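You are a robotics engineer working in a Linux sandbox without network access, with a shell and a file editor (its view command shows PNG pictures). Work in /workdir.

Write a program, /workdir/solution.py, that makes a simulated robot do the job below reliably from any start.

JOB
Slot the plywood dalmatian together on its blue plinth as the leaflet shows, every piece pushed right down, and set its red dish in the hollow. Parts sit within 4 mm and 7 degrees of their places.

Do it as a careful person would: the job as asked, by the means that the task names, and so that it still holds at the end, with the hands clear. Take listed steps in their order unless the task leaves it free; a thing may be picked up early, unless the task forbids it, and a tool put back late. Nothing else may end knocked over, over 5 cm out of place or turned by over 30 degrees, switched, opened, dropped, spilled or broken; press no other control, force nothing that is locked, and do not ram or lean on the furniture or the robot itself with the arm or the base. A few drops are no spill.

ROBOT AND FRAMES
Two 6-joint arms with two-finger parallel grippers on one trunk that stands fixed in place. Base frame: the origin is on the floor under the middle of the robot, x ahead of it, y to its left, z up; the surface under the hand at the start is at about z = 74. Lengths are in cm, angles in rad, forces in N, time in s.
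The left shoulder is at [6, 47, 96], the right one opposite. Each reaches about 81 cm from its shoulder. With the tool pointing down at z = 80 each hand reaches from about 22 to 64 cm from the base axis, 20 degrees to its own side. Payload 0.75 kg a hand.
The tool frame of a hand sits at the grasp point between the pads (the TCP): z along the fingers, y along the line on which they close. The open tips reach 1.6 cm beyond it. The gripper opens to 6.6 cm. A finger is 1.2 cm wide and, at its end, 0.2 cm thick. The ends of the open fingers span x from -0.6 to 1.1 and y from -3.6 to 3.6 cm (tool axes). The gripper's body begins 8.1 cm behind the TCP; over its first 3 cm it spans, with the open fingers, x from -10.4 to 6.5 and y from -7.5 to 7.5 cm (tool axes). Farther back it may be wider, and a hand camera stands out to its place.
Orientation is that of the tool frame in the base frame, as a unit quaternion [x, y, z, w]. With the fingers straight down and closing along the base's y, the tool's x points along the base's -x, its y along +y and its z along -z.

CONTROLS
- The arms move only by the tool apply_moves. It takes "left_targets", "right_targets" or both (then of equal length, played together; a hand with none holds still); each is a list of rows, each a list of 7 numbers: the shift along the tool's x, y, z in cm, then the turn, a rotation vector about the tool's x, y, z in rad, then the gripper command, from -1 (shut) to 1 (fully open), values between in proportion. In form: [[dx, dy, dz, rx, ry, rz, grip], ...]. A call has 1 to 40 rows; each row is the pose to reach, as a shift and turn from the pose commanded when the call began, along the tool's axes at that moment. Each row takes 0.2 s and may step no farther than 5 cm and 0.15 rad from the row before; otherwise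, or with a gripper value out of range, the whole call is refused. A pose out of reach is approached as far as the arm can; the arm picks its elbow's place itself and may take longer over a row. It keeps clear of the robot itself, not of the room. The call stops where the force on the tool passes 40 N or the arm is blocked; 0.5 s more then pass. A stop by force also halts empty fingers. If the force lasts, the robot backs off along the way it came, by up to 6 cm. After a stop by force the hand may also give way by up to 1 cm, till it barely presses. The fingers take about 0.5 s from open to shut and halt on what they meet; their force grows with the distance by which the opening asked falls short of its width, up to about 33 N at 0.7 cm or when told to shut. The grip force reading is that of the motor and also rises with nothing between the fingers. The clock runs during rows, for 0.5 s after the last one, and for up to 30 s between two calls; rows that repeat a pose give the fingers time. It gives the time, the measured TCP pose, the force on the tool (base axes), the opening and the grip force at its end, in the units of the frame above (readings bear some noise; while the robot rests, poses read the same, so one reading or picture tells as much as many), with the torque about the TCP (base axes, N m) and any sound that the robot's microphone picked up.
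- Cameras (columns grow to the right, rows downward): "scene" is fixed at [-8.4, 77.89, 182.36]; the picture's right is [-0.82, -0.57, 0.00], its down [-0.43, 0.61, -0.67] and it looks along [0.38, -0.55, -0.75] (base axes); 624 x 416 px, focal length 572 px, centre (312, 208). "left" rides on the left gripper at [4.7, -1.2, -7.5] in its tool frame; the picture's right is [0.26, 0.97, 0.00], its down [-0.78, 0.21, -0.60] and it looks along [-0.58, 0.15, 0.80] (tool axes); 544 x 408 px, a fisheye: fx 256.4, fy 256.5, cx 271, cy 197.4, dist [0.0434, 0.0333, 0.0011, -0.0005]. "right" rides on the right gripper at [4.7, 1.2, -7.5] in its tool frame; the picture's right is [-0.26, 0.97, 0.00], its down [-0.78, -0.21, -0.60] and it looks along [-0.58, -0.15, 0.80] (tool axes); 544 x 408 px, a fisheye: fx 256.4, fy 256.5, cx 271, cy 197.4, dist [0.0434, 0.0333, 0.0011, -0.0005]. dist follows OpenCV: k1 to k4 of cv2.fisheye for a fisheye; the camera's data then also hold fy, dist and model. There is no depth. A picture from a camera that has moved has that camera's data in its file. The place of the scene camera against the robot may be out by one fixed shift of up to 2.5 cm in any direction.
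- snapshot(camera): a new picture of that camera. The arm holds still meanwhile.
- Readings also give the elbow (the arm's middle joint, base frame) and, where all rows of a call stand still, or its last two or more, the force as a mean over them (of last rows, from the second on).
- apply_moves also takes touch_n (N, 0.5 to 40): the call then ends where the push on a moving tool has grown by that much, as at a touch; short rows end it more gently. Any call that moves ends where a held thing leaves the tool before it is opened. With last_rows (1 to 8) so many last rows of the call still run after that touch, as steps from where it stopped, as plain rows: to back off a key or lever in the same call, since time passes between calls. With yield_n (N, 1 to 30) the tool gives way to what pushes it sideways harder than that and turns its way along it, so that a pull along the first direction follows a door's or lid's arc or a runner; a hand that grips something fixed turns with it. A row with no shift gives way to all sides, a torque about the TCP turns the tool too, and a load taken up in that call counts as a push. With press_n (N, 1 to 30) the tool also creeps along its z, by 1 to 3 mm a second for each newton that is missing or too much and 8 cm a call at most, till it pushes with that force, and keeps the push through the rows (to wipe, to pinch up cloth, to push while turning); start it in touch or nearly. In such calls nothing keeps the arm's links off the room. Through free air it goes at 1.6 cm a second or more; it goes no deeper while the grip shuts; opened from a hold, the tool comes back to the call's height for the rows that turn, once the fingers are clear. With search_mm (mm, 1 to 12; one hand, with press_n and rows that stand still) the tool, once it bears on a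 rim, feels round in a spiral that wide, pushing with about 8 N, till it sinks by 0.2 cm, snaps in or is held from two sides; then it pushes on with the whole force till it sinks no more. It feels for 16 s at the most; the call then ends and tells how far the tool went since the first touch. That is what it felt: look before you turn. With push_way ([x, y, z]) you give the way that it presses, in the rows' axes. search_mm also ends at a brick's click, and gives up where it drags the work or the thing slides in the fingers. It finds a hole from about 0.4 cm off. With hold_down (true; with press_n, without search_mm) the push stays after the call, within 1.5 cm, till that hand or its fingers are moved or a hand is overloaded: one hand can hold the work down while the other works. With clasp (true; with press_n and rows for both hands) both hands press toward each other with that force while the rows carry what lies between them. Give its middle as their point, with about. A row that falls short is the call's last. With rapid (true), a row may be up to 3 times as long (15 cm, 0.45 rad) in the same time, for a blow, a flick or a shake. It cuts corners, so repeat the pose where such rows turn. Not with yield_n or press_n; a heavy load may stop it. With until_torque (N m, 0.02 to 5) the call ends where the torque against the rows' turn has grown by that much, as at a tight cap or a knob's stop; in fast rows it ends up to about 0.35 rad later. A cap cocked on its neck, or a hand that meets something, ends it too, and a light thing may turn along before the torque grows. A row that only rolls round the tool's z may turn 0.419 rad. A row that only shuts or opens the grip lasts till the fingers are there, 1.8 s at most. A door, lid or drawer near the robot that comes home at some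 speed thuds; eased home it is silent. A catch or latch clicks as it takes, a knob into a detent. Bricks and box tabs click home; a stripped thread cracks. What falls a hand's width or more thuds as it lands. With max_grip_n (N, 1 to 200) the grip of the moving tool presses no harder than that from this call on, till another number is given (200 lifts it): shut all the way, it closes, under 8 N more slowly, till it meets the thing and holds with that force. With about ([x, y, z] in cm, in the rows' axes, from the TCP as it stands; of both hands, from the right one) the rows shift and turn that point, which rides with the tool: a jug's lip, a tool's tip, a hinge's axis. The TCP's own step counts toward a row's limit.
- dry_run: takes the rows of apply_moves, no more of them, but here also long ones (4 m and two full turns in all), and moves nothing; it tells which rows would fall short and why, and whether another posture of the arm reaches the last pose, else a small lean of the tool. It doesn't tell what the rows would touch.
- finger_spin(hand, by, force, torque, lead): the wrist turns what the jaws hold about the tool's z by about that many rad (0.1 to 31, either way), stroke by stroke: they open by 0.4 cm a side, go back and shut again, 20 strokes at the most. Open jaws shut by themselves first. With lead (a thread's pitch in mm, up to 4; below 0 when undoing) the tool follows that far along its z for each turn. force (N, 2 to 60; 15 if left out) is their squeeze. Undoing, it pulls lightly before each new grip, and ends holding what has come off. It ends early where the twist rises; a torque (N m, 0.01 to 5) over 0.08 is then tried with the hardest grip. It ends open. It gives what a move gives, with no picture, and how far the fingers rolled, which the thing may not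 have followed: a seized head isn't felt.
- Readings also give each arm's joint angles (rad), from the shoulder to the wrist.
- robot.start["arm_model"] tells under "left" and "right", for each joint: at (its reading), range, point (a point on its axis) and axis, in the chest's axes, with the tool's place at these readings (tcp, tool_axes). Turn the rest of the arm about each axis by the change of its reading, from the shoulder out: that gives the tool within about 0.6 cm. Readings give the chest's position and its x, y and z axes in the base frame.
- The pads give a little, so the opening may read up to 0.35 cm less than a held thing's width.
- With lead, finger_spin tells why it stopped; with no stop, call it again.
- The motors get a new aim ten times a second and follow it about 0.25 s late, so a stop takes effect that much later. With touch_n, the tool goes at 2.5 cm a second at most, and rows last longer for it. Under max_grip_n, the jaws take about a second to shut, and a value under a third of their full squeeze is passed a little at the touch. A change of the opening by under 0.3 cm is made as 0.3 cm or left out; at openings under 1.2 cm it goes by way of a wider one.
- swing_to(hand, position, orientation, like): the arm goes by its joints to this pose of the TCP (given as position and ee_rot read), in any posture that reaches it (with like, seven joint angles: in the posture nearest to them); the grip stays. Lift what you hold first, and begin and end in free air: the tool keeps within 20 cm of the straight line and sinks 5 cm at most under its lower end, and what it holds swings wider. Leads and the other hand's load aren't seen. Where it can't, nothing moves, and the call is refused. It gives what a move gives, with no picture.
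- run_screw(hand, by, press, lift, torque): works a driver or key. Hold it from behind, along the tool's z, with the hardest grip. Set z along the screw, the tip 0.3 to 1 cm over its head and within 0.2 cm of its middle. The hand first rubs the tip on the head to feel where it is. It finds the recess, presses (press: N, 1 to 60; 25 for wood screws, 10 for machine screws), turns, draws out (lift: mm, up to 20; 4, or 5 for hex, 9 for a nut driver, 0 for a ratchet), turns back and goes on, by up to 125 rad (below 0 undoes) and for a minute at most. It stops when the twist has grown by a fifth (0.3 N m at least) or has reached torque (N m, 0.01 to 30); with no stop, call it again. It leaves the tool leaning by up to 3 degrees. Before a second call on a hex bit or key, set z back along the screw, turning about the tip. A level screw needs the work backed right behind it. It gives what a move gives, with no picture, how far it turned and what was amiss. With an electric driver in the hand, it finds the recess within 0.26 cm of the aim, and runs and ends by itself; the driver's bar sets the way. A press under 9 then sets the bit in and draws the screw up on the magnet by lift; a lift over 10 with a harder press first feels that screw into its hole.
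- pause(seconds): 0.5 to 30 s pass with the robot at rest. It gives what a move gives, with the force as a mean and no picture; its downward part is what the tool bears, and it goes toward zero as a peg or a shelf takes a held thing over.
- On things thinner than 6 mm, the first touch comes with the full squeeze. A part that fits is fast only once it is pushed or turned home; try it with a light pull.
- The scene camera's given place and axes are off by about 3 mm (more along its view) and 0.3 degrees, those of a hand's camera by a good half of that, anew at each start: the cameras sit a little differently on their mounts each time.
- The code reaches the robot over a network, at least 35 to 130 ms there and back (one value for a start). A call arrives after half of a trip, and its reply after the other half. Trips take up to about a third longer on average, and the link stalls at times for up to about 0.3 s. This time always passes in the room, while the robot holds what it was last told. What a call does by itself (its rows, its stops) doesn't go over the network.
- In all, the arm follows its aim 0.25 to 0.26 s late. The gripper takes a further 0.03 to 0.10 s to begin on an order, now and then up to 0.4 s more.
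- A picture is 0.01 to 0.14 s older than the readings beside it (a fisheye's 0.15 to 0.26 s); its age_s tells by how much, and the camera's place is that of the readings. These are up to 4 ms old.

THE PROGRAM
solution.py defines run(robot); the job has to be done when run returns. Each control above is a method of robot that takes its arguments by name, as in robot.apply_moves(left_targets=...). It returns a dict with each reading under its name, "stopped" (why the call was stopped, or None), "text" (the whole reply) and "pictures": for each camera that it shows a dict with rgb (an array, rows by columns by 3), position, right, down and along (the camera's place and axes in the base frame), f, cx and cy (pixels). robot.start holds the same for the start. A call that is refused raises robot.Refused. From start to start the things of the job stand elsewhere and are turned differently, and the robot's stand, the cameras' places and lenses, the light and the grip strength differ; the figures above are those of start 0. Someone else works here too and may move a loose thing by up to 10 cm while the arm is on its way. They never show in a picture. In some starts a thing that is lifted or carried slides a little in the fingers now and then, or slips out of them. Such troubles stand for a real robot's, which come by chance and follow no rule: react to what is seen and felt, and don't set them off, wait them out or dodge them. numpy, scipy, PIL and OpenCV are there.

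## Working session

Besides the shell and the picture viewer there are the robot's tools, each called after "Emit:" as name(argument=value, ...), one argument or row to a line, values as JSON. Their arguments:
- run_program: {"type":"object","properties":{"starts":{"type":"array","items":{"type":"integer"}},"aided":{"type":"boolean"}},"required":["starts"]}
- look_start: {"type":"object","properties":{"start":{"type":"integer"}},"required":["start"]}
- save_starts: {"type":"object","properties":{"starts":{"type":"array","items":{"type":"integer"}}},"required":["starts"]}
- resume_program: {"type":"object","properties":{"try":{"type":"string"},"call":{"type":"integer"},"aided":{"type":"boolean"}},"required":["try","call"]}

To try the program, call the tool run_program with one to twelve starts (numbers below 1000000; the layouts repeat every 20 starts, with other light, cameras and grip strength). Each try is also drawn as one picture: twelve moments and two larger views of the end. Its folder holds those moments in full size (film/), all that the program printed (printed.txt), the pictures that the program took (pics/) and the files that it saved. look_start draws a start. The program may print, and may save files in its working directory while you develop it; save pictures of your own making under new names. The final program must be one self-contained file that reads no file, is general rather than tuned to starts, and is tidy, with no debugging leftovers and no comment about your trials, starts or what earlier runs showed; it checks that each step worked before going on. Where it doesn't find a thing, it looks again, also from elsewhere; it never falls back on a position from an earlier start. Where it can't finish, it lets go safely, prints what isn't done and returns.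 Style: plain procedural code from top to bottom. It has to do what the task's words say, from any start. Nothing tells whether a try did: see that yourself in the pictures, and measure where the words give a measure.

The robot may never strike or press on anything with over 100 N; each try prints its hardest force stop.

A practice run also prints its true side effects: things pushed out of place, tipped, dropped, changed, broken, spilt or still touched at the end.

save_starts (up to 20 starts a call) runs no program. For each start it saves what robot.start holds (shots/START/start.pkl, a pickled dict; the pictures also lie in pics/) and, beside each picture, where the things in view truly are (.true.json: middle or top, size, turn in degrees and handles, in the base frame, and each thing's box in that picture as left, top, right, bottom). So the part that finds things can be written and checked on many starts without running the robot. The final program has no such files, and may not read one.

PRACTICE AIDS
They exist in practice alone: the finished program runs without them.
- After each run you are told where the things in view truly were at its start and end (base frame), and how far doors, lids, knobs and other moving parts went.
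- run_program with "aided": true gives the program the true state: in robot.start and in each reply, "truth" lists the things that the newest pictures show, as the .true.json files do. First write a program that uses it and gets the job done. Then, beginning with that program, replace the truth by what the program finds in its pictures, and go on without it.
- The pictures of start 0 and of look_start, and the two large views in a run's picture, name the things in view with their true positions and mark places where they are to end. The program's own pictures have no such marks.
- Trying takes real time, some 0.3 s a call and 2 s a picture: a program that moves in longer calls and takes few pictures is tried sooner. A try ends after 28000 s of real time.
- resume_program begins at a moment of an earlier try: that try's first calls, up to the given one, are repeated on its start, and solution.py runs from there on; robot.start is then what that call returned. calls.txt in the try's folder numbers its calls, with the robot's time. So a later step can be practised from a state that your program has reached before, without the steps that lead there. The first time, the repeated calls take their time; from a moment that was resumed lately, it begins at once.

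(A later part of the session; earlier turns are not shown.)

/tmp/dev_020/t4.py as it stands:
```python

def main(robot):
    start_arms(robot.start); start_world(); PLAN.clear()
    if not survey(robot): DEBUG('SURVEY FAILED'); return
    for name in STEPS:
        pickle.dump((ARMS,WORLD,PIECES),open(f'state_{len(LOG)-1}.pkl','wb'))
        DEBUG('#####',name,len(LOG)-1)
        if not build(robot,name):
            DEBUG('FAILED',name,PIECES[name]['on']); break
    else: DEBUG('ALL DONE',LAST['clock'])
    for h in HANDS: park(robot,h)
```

```bash
cd /workdir; ls dev; cat dev/mk.sh; wc -l dev/p*.py dev/t4.py; cat dev/p0_head.py dev/p1_vision.py dev/p2_arm.py
```

```text
base0.py
drift.py
ed.py
ev.py
faces.py
feas.py
feas2.py
jl.py
kin.py
lib.py
mk.sh
off.py
p0_head.py
p1_vision.py
p2_arm.py
p3_parts.py
p4_motion.py
p5_world.py
p6_plan.py
p7_push.py
p8_build.py
pushes.py
refit.py
refit2.py
replay.py
reshow.py
rows.py
show.py
simpush.py
slides.py
sum.sh
t1.py
t2.py
t3.py
t4.py
t5.py
t6.py
t7.py
tbase.py
tlog.py
view.py
cd /workdir/dev; cat p0_head.py p1_vision.py p2_arm.py p3_parts.py p4_motion.py p5_world.py p6_plan.py $(ls p7_*.py 2>/dev/null) p8_build.py tlog.py $1 > ../solution.py; python3 -m py_compile ../solution.py
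   11 dev/p0_head.py
  362 dev/p1_vision.py
   76 dev/p2_arm.py
  177 dev/p3_parts.py
  107 dev/p4_motion.py
  254 dev/p5_world.py
  211 dev/p6_plan.py
  193 dev/p7_push.py
  479 dev/p8_build.py
   17 dev/pushes.py
   11 dev/t4.py
 1898 total
import cv2
import numpy as np
from scipy import ndimage, sparse
from scipy.spatial.transform import Rotation as Rot

TABLE_Z = 74.0
PIXEL = 0.0
EDGE_NOISE = 1.2
BLOOM = 0.45
HANDS = ('left', 'right')

# ---------------------------------------------------------------- geometry

def turn(axis, degrees):
    return Rot.from_euler(axis, degrees, degrees=True).as_matrix()


def pose(position=(0, 0, 0), rotation=np.eye(3)):
    T = np.eye(4)
    T[:3, :3], T[:3, 3] = rotation, position
    return T


def inv(T):
    return pose(-T[:3, :3].T @ T[:3, 3], T[:3, :3].T)


def apply(T, points):
    return np.asarray(points, float) @ T[:3, :3].T + T[:3, 3]


def nudge(d):
    """The pose of a shift d[:3] and a rotation vector d[3:]."""
    return pose(d[:3], Rot.from_rotvec(d[3:]).as_matrix())


def gap(A, B):
    """Shift and rotation vector from pose A to pose B, in A's axes."""
    D = inv(A) @ B
    return np.r_[D[:3, 3], Rot.from_matrix(D[:3, :3]).as_rotvec()]


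def unit(v):
    return v / np.maximum(np.linalg.norm(v, axis=-1, keepdims=True), 1e-9)


def spread(cm, degrees):
    return np.r_[np.ones(3) * cm, np.radians(np.ones(3) * degrees)]


# ---------------------------------------------------------------- shapes

COLOURS = {
    'unknown': (90, 90, 90), 'mat': (68, 112, 95), 'blue': (90, 145, 215), 'blue side': (42, 85, 135),
    'blue slot': (30, 50, 85), 'hollow': (70, 115, 175), 'wood': (190, 145, 92), 'wood side': (125, 85, 45),
    'wood slot': (60, 42, 28), 'white': (145, 141, 134), 'cut': (88, 65, 50), 'spot': (38, 36, 36),
    'red': (130, 34, 30), 'stud': (150, 105, 35), 'black': (38, 34, 34), 'tan': (120, 92, 50),
    'dish rim': (175, 52, 48), 'dish': (110, 18, 16)}
LABEL = {name: k for k, name in enumerate(COLOURS)}
TONE_AXES = np.array([(1, 1, 1), (1, 0, -1), (1, -2, 1)]).T / np.sqrt([3, 2, 6]) * (0.75, 1.5, 1.5)
SHARPNESS = (0.75, 0.45, 0.45)


def tone(rgb):
    """Brightness and two hues on a log scale. Brightness, which shadows change, counts less."""
    return (np.log(rgb + 25.0) @ TONE_AXES).astype(np.float32)


LOG_COLOURS = tone(np.array(list(COLOURS.values())))


def circle(u, v, radius, n=20):
    a = np.arange(n) * 2 * np.pi / n
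    return np.c_[u + radius * np.cos(a), v + radius * np.sin(a)]


def rectangle(u, v, width, height):
    return np.array([(-1, -1), (1, -1), (1, 1), (-1, 1)]) * (width / 2, height / 2) + (u, v)


def along_outline(outline, step):
    """Points spaced along a closed outline, with its direction at each."""
    points, ways = [], []
    for a, b in zip(outline, np.roll(outline, -1, 0)):
        n = max(1, round(np.linalg.norm(b - a) / step))
        points += [a + (b - a) * (k + 0.5) / n for k in range(n)]
        ways += [unit(b - a)] * n
    return np.array(points), np.array(ways)


def make_shape(outline, thick, face, side, marks=(), step=0.15, faces=2):
    """A slab: an outline in (u, v), thick along w, with coloured marks. A symmetric one looks alike from behind."""
    outline = np.array(outline, float)
    low, high = outline.min(0), outline.max(0)
    flip = -1 if np.allclose(np.sort(outline[:, 0]), np.sort(-outline[:, 0])) else 1
    cell = 0.02
    chart = np.zeros(np.ceil((high - low)[::-1] / cell).astype(int) + 2, np.uint8)
    points, ways = [], []
    for line, label, pitch in [(outline, face, step)] + [(m, name, min(step, 0.2)) for m, name in marks]:
        inside = chart > 0
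        cv2.fillPoly(chart, [np.round((line - low) / cell * 8).astype(np.int32)], LABEL[label], shift=3)
        if line is not outline:
            chart[~inside] = 0
        p, t = along_outline(line, pitch)
        for w, sense in [(thick / 2, 1), (-thick / 2, flip)][:faces]:
            points.append(np.c_[p * (sense, 1), np.full(len(p), w)])
            ways.append(np.c_[t * (sense, 1), np.zeros(len(p))])
    if len(outline) == 4:
        points.append([(u, v, w * thick) for u, v in outline for w in np.linspace(-0.35, 0.35, 5)])
        ways.append([(0, 0, 1)] * 20)
    return {'outline': outline, 'low': np.r_[low, -thick / 2], 'high': np.r_[high, thick / 2], 'cell': cell,
            'chart': chart, 'flip': flip, 'side': LABEL[side], 'points': np.concatenate(points),
            'ways': np.concatenate(ways)}


def cast(origin, rays, bodies):
    """Distance, colour label and body number of what each ray meets first."""
    far = np.full(len(rays), 500.0)
    label = np.zeros(len(rays), int)
    owner = np.full(len(rays), -1)
    t = (TABLE_Z - origin[2]) / np.minimum(rays[:, 2], -1e-6)
    far[t < far], label[t < 500] = t[t < far], LABEL['mat']
    slabs = [(number, slab, T @ pose((0, 0, w))) for number, (shape, T) in enumerate(bodies)
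             for slab, w in [(shape, 0)] + shape.get('feet', [])]
    for number, shape, T in slabs:
        o, d = apply(inv(T), origin), rays @ T[:3, :3]
        d = np.where(np.abs(d) < 1e-9, 1e-9, d)
        a, b = (shape['low'] - o) / d, (shape['high'] - o) / d
        first, last = np.minimum(a, b), np.maximum(a, b)
        k = np.nonzero((first.max(1) < last.min(1)) & (last.min(1) > 0) & (first.max(1) < far))[0]
        if not len(k):
            continue
        d, t0, t1 = d[k], first[k, 2], last[k, 2]
        on_face = (o[:2] + t0[:, None] * d[:, :2]) * (shape['flip'] if o[2] < 0 else 1, 1)
        cell = np.round((on_face - shape['low'][:2]) / shape['cell'])
        within = (cell >= 0).all(1) & (cell < shape['chart'].shape[::-1]).all(1) & (t0 > 0)
        cell = np.where(within[:, None], cell, 0).astype(int)
        met = np.where(within, shape['chart'][cell[:, 1], cell[:, 0]], 0)
        t = np.where(met > 0, t0, np.inf)
        m = np.nonzero(met == 0)[0]
        if len(m):
            start = shape['outline'] - o[:2]
            edge = np.roll(start, -1, 0) - start
            cross = d[m, :1] * edge[:, 1] - d[m, 1:2] * edge[:, 0] + 1e-12
            s = (start[:, 0] * edge[:, 1] - start[:, 1] * edge[:, 0]) / cross
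            f = (start[:, 0] * d[m, 1:2] - start[:, 1] * d[m, :1]) / cross
            good = (f >= 0) & (f <= 1) & (s > np.maximum(t0[m, None], 0)) & (s < t1[m, None])
            t[m], met[m] = np.where(good, s, np.inf).min(1), shape['side']
        nearer = t < far[k]
        k = k[nearer]
        far[k], label[k], owner[k] = t[nearer], met[nearer], number
    return far, label, owner


# ---------------------------------------------------------------- cameras

def to_pixels(lens, X):
    """Pixels of points given in the camera's axes."""
    r = np.maximum(np.hypot(X[..., 0], X[..., 1]), 1e-9)
    t = np.arctan2(r, X[..., 2])
    if 'dist' in lens:
        k, t2 = lens['dist'], np.minimum(t * t, 2.5)
        scale = t * (1 + t2 * (k[0] + t2 * (k[1] + t2 * (k[2] + t2 * k[3])))) / r
    else:
        scale = np.tan(np.minimum(t, 1.5)) / r
    return np.stack([lens['cx'] + PIXEL + lens['f'] * scale * X[..., 0],
                     lens['cy'] + PIXEL + lens.get('fy', lens['f']) * scale * X[..., 1]], -1)


def to_rays(lens, pixels):
    """Unit rays in the camera's axes through these pixels."""
    q = (pixels - (lens['cx'] + PIXEL, lens['cy'] + PIXEL)) / (lens['f'], lens.get('fy', lens['f']))
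    r = np.maximum(np.linalg.norm(q, axis=-1), 1e-9)
    t = np.arctan(r)
    if 'dist' in lens:
        k = lens['dist']
        grid = np.linspace(0, 1.5, 600)
        t = np.interp(r, grid * (1 + grid ** 2 * (k[0] + grid ** 2 * (k[1] + grid ** 2 * (k[2] + grid ** 2 * k[3])))), grid)
    return np.concatenate([q * (np.sin(t) / r)[..., None], np.cos(t)[..., None]], -1)


def camera_pose(picture):
    axes = np.array([picture['right'], picture['down'], picture['along']], float).T
    return pose(picture['position'], Rot.from_matrix(axes).as_matrix())


FINGER_HULLS = [
    np.array([(0.85, 0, 1.7), (0.85, 0.2, 1.7), (0.05, 0, 1.7), (0.05, 0.2, 1.7), (2.1, 0.2, -3.5), (2.1, 2.0, -3.5),
              (-2.7, 0.4, -5.5), (-2.7, 2.5, -5.5)]),
    np.array([(x, y, z) for x, z in [(2.6, -5.7), (2.75, -4.7), (2.2, -3.75), (1.2, -3.4), (-2.7, -5.5), (-2.7, -8)]
              for y in (0.2, 2.7)] + [(1.6, 0.2, -8), (1.6, 3.6, -8)])]


def free_pixels(picture, mount=None, opening=0.0):
    """Where the picture shows the room: not its rim, nor the hand's own fingers."""
    rows, columns = picture['rgb'].shape[:2]
    free = np.zeros((rows, columns), np.uint8)
    free[4:-4, 4:-4] = 1
    if mount is not None:
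        v, u = np.mgrid[:rows, :columns]
        free[(np.hypot(u - picture['cx'], v - picture['cy']) > 288) | (v > 375)] = 0
        fingers = np.zeros_like(free)
        for side in (-1, 1):
            for hull in FINGER_HULLS:
                P = apply(inv(mount), hull * (1, side, 1) + (0, side * opening / 2, 0))
                P = ((P[:, None] + P[None]) / 2).reshape(-1, 3)
                cv2.fillConvexPoly(fingers, cv2.convexHull(to_pixels(picture, P).astype(np.int32)), 1)
        free[cv2.dilate(fingers, np.ones((11, 11), np.uint8)) > 0] = 0
    return free > 0


# ---------------------------------------------------------------- fitting shapes to a picture

def read_at(image, pixels):
    p = pixels.astype(np.float32)
    return cv2.remap(image, p[..., 0], p[..., 1], cv2.INTER_LINEAR, borderMode=cv2.BORDER_REPLICATE)


def seen_edges(view, camera, bodies, wanted):
    """The edge points of the wanted bodies that the camera should see, with the step in colour across each."""
    lens, back = view['picture'], inv(camera)
    local = np.concatenate([bodies[k][0]['points'] for k in wanted])
    way = np.concatenate([bodies[k][0]['ways'] @ bodies[k][1][:3, :3].T for k in wanted])
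    world = np.concatenate([apply(bodies[k][1], bodies[k][0]['points']) for k in wanted])
    owner = np.concatenate([np.full(len(bodies[k][0]['points']), k) for k in wanted])
    pixel = to_pixels(lens, apply(back, world))
    tangent = (to_pixels(lens, apply(back, world + 0.01 * way)) - pixel) * 100
    at = np.clip(np.round(pixel).astype(int), 0, np.array(view['free'].shape[::-1]) - 1)
    k = np.nonzero(view['free'][at[:, 1], at[:, 0]])[0]
    sight = world[k] - camera[:3, 3]
    k = k[cast(camera[:3, 3], unit(sight), bodies)[0] > np.linalg.norm(sight, axis=1) - 0.06]
    heading = (np.arctan2(tangent[k, 1], tangent[k, 0]) // 0.8).astype(int) + 4
    k = k[np.unique(((at[k, 0] // 2) * 1000 + at[k, 1] // 2) * 10 + heading, return_index=True)[1]]
    normal = unit(tangent[k])[:, ::-1] * (1, -1)
    across = pixel[k, None] + normal[:, None] * np.array([-1.3, 1.3, -2.8, 2.8])[:, None]
    rays = to_rays(lens, across.reshape(-1, 2)) @ camera[:3, :3].T
    label = cast(camera[:3, 3], rays, bodies)[1].reshape(-1, 4)
    sides = LOG_COLOURS[label[:, :2]]
    step = (sides[:, 1] - sides[:, 0]) * SHARPNESS
    size = np.linalg.norm(step, axis=1)
    scatter = np.array([0.33, 0.085, 0.05]) ** 2 + (0.4 * step) ** 2 + (np.abs(sides).max(1) * (0, 0.13, 0.13)) ** 2
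    worth = np.minimum(size / 0.45, 1) ** 2 * 0.4 ** (label[:, :2] != label[:, 2:]).sum(1)
    edges = {'local': local[k], 'owner': owner[k], 'normal': normal, 'step': step, 'scatter': scatter,
             'worth': worth, 'label': label[:, :2]}
    return {key: values[(size > 0.17) & (label > 0).all(1)] for key, values in edges.items()}


def edge_motion(view, camera, bodies, edges, loose):
    """Pixels of the edge points, and how they move as the camera and each loose body are nudged."""
    X = np.zeros((len(edges['owner']), 3))
    J = np.zeros((len(X), 3, 6 + 6 * len(loose)))
    for k in np.unique(edges['owner']):
        m = edges['owner'] == k
        X[m] = apply(inv(camera) @ bodies[k][1], edges['local'][m])
    for column, (frame, members) in enumerate([(view['pivot'], None)] + loose):
        m = np.ones(len(X), bool) if members is None else np.isin(edges['owner'], members)
        F = frame if members is None else inv(camera) @ frame
        block = np.zeros((m.sum(), 3, 6))
        block[:, :, :3] = F[:3, :3]
        block[:, :, 3:] = np.cross(F[:3, :3].T[None], (X[m] - F[:3, 3])[:, None]).transpose(0, 2, 1)
        J[m, :, 6 * column:6 * column + 6] = -block if members is None else block
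    pixel = to_pixels(view['picture'], X)
    D = np.stack([(to_pixels(view['picture'], X + 1e-3 * e) - pixel) * 1e3 for e in np.eye(3)], -1)
    return pixel, D @ J


def muted(step):
    """A step in colour with its brightness capped, as a face in the light may be far brighter than usual."""
    return np.concatenate([0.8 * np.tanh(step[..., :1] / 0.8), step[..., 1:]], -1)


def match_edges(view, pixel, edges, reach):
    """How far along its normal each edge point finds its edge in the picture, and how clear that edge is."""
    s = np.arange(-np.ceil(reach) - 2, np.ceil(reach) + 2.1, 0.5)
    normal = edges['normal']
    line = pixel[:, None] + normal[:, None] * s[:, None]
    side = normal[:, None, ::-1] * (0.8, -0.8)
    profile = (read_at(view['log'], line + side) + read_at(view['log'], line - side)) / 2
    change = profile[:, 4:] - profile[:, :-4]
    s = s[2:-2]
    unlike = ((muted(change) - muted(edges['step'][:, None])) ** 2 / edges['scatter'][:, None]).sum(2)
    size = np.linalg.norm(change, axis=2)
    clear = np.clip(size / 0.12 - 0.4, 0, 1) * np.minimum(3 * np.exp(-unlike / 2), 1)
    clear *= read_at(view['free'].astype(np.float32), line[:, 2:-2]) > 0.5
    peak = (size[:, 1:-1] >= size[:, :-2]) & (size[:, 1:-1] > size[:, 2:])
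    score = peak * (clear * np.tanh(size / 0.3) * np.exp(-0.5 * (s / (0.8 * reach)) ** 2))[:, 1:-1]
    k, n = score.argmax(1) + 1, np.arange(len(pixel))
    a, b, c = size[n, k - 1], size[n, k], size[n, k + 1]
    shift = s[k] + 0.25 * np.clip((a - c) / np.minimum(a - 2 * b + c, -1e-6), -1, 1)
    shift += BLOOM * change[n, k, 0] * np.abs(change[n, k, 0])
    return shift, clear[n, k] * (score.max(1) > 0)


def coarse_search(view, pixel, motion, edges, sigma):
    """The nudge within about sigma that lays the edge points best on edges of the picture."""
    rng = np.random.default_rng(0)
    k = rng.permutation(len(pixel))[:350]
    pixel, motion = pixel[k], motion[k]
    template = (edges['normal'][k, :, None] * unit(edges['step'][k])[:, None]).reshape(-1, 6).astype(np.float32)
    size = np.linalg.norm(edges['step'][k], axis=1)
    mean, root = np.zeros(len(sigma)), np.diag(sigma)
    rows, columns = view['free'].shape
    for _ in range(9):
        wobble = np.sqrt(np.mean(np.sum((motion @ root) ** 2, axis=(1, 2))))
        if wobble < 1.2:
            break
        blur = float(np.clip(wobble / 5, 1.0, 5.0))
        soft = cv2.GaussianBlur(view['log'], (0, 0), blur)
        slope = np.concatenate([np.gradient(soft, axis=1), np.gradient(soft, axis=0)], 2) * (2.5 * blur + 1)
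        slope *= view['free'][..., None]
        tries = mean + rng.standard_normal((1200, len(sigma))) @ root.T
        at = np.round(pixel + np.einsum('nij,kj->kni', motion, tries)).astype(int)
        found = slope[np.clip(at[..., 1], 0, rows - 1), np.clip(at[..., 0], 0, columns - 1)]
        score = np.tanh(np.einsum('knc,nc->kn', found, template) / (1.1 * size)).mean(1)
        score -= 0.002 * ((tries / sigma) ** 2).sum(1)
        best = tries[np.argsort(-score)[:30]]
        mean = best[:10].mean(0)
        root = np.linalg.cholesky(0.8 * np.cov(best.T) + 0.15 * root @ root.T)
    return mean


def fit(view, camera, camera_sigma, bodies, wanted, loose=(), search=True):
    """Moves the camera and the loose groups of bodies until the wanted bodies' edges lie on the picture's.

    bodies: (shape, pose) pairs. loose: (frame, body numbers, sigma) for each group that may be off as one.
    Gives the camera, the bodies, each body's count of edge points and of those found, and the remaining doubt.
    """
    sigma = np.concatenate([camera_sigma] + [group[2] for group in loose]) + 1e-6
    x = np.zeros(len(sigma))

    def placed():
        moved, frames = list(bodies), []
        for n, (frame, members, _) in reversed(list(enumerate(loose))):
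            shift = frame @ nudge(x[6 * n + 6:6 * n + 12]) @ inv(frame)
            frames = [(shift @ f if set(m) <= set(members) else f, m) for f, m in frames]
            frames.insert(0, (shift @ frame, members))
            for k in members:
                moved[k] = (moved[k][0], shift @ moved[k][1])
        return camera @ view['pivot'] @ nudge(x[:6]) @ inv(view['pivot']), moved, frames

    result = {'camera': camera, 'frames': [group[0] for group in loose], 'bodies': list(bodies),
              'doubt': np.diag(sigma ** 2), 'hits': np.zeros(len(bodies)), 'count': np.zeros(len(bodies))}
    for stage, reach in enumerate([0] * search + [6, 4, 3, 2.5, 2, 2, 1.5, 1.5]):
        now, moved, frames = placed()
        if stage in (0, 1, 3, 6):
            edges = seen_edges(view, now, moved, wanted)
        if len(edges['owner']) < 12:
            return result
        pixel, motion = edge_motion(view, now, moved, edges, frames)
        if reach == 0:
            x += coarse_search(view, pixel, motion, edges, sigma)
            continue
        shift, clear = match_edges(view, pixel, edges, reach)
        A = np.einsum('ni,nij->nj', edges['normal'], motion)
        step = np.zeros(len(x))
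        for _ in range(4):
            weight = clear / (1 + ((shift - A @ step) / (0.25 * reach)) ** 2) ** 2 / EDGE_NOISE ** 2
            H = A.T @ (A * weight[:, None]) + np.diag(sigma ** -2)
            step = np.linalg.solve(H, A.T @ (weight * shift) - x / sigma ** 2)
        x += step
    now, moved, frames = placed()
    hit = (clear > 0.3) & (np.abs(shift - A @ step) < 1.1)
    count = np.bincount(edges['owner'], edges['worth'], len(bodies))
    result.update(camera=now, frames=[f for f, _ in frames], bodies=moved, count=count, edges=edges, hit=hit,
                  hits=np.bincount(edges['owner'], hit * edges['worth'], len(bodies)),
                  doubt=np.linalg.inv(H), pixel=pixel, rest=shift - A @ step)
    return result


def make_view(picture, mount=None, opening=0.0):
    smooth = cv2.GaussianBlur(picture['rgb'].astype(np.float32), (0, 0), 0.5)
    return {'picture': picture, 'log': tone(smooth), 'free': free_pixels(picture, mount, opening),
            'pivot': np.eye(4) if mount is None else inv(mount)}


# ---------------------------------------------------------------- arm kinematics

SHOULDER = {'left': np.array([6.0, 47.0, 96.0]), 'right': np.array([6.0, -47.0, 96.0])}
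SENSE = {'left': -1.0, 'right': 1.0}
UPPER_ARM = np.array([5.95, 0.0, 30.0])
UPPER_LENGTH = np.linalg.norm(UPPER_ARM)
FOREARM = 30.0
HAND = 19.98
GREATEST_LEAN = 1.37
DOWN = np.diag([-1.0, 1.0, -1.0])
HAND_BALLS = np.array([(4.8, 0, -8, 1.2)] + [(x, side * y, z, radius) for side in (1, -1) for x, y, z, radius in [
    (0, 3.9, -1.7, 1.3), (0, 3.4, -4.7, 2.7), (0, 4.2, -8.5, 3.3), (-7.9, 2.6, -10.2, 2.2)]])


def chain(hand, q):
    """The tool's pose at these six joint angles, with each joint's point and axis."""
    R, p = np.eye(3), SHOULDER[hand]
    points, axes = [], []
    for angle, axis, link in zip(q, 'zyyzyz', [0, UPPER_ARM, (0, 0, FOREARM), 0, 0, (0, 0, HAND)]):
        way = np.array([0.0, 1.0, 0.0]) if axis == 'y' else np.array([0.0, 0.0, SENSE[hand]])
        points.append(p)
        axes.append(R @ way)
        R = R @ Rot.from_rotvec(way * angle).as_matrix()
        p = p + R @ (np.zeros(3) + link)
    return pose(p, R), np.array(points), np.array(axes)


def wrist_of(hand, T):
    """The wrist's place from the shoulder, for one pose of the tool or many."""
    return T[..., :3, 3] - HAND * T[..., :3, 2] - SHOULDER[hand]


def spare_stretch(hand, T):
    """How much farther the wrist could go, with the upper arm leaning no more than it may."""
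    x, y, z = np.moveaxis(wrist_of(hand, T), -1, 0)
    out = np.hypot(x, y)
    lean = np.minimum(np.arctan2(out, z), GREATEST_LEAN)
    return FOREARM - np.hypot(out - UPPER_LENGTH * np.sin(lean), z - UPPER_LENGTH * np.cos(lean))


def off_body(T):
    """The hand's distance from the robot's platform and from the feet of its arms."""
    x, y, z = np.moveaxis(T[..., :3, :] @ np.c_[HAND_BALLS[:, :3], np.ones(len(HAND_BALLS))].T, -2, 0)
    platform = np.maximum(x - 17.8, 0) ** 2 + np.maximum(z - 82.6, 0) ** 2
    feet = np.maximum(np.hypot(x - 6, np.abs(y) - 47) - 9.5, 0) ** 2 + np.maximum(z - 104, 0) ** 2
    return (np.sqrt(np.minimum(platform, feet)) - HAND_BALLS[:, 3]).min(-1)


def spare_room(hand, T):
    return np.minimum(spare_stretch(hand, T), 4 * (off_body(T) - 1.2))


def joints_for(hand, T):
    """Joint angles with the elbow up; a pose too far off gives those of the straight arm."""
    x, y, z = np.moveaxis(wrist_of(hand, T), -1, 0)
    offset = np.arctan2(UPPER_ARM[0], UPPER_ARM[2])
    cosine = (x * x + y * y + z * z - UPPER_LENGTH ** 2 - FOREARM ** 2) / (2 * UPPER_LENGTH * FOREARM)
    bend, swing = np.arccos(np.clip(cosine, -1, 1)), np.arctan2(y, x)
    lift = np.arctan2(np.hypot(x, y), z) - np.arctan2(FOREARM * np.sin(bend), UPPER_LENGTH + FOREARM * np.cos(bend))
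    a, b, c = np.moveaxis(T[..., :3, :3], (-2, -1), (0, 1))
    a, b = np.cos(swing) * a + np.sin(swing) * b, np.cos(swing) * b - np.sin(swing) * a
    a, c = np.cos(lift + bend) * a - np.sin(lift + bend) * c, np.cos(lift + bend) * c + np.sin(lift + bend) * a
    s = SENSE[hand]
    return np.stack([s * swing, lift - offset, bend + offset, s * np.arctan2(b[2], a[2]),
                     np.arccos(np.clip(c[2], -1, 1)), s * np.arctan2(c[1], -c[0])], -1)


def leaning(position, bearing, tilt):
    """A tool pose that points down, with the camera toward the bearing and the wrist tilted that way (degrees)."""
    return pose(position, turn('z', bearing - 180) @ turn('y', -tilt) @ DOWN)


def bearing_of(way):
    return np.degrees(np.arctan2(way[1], way[0]))
```

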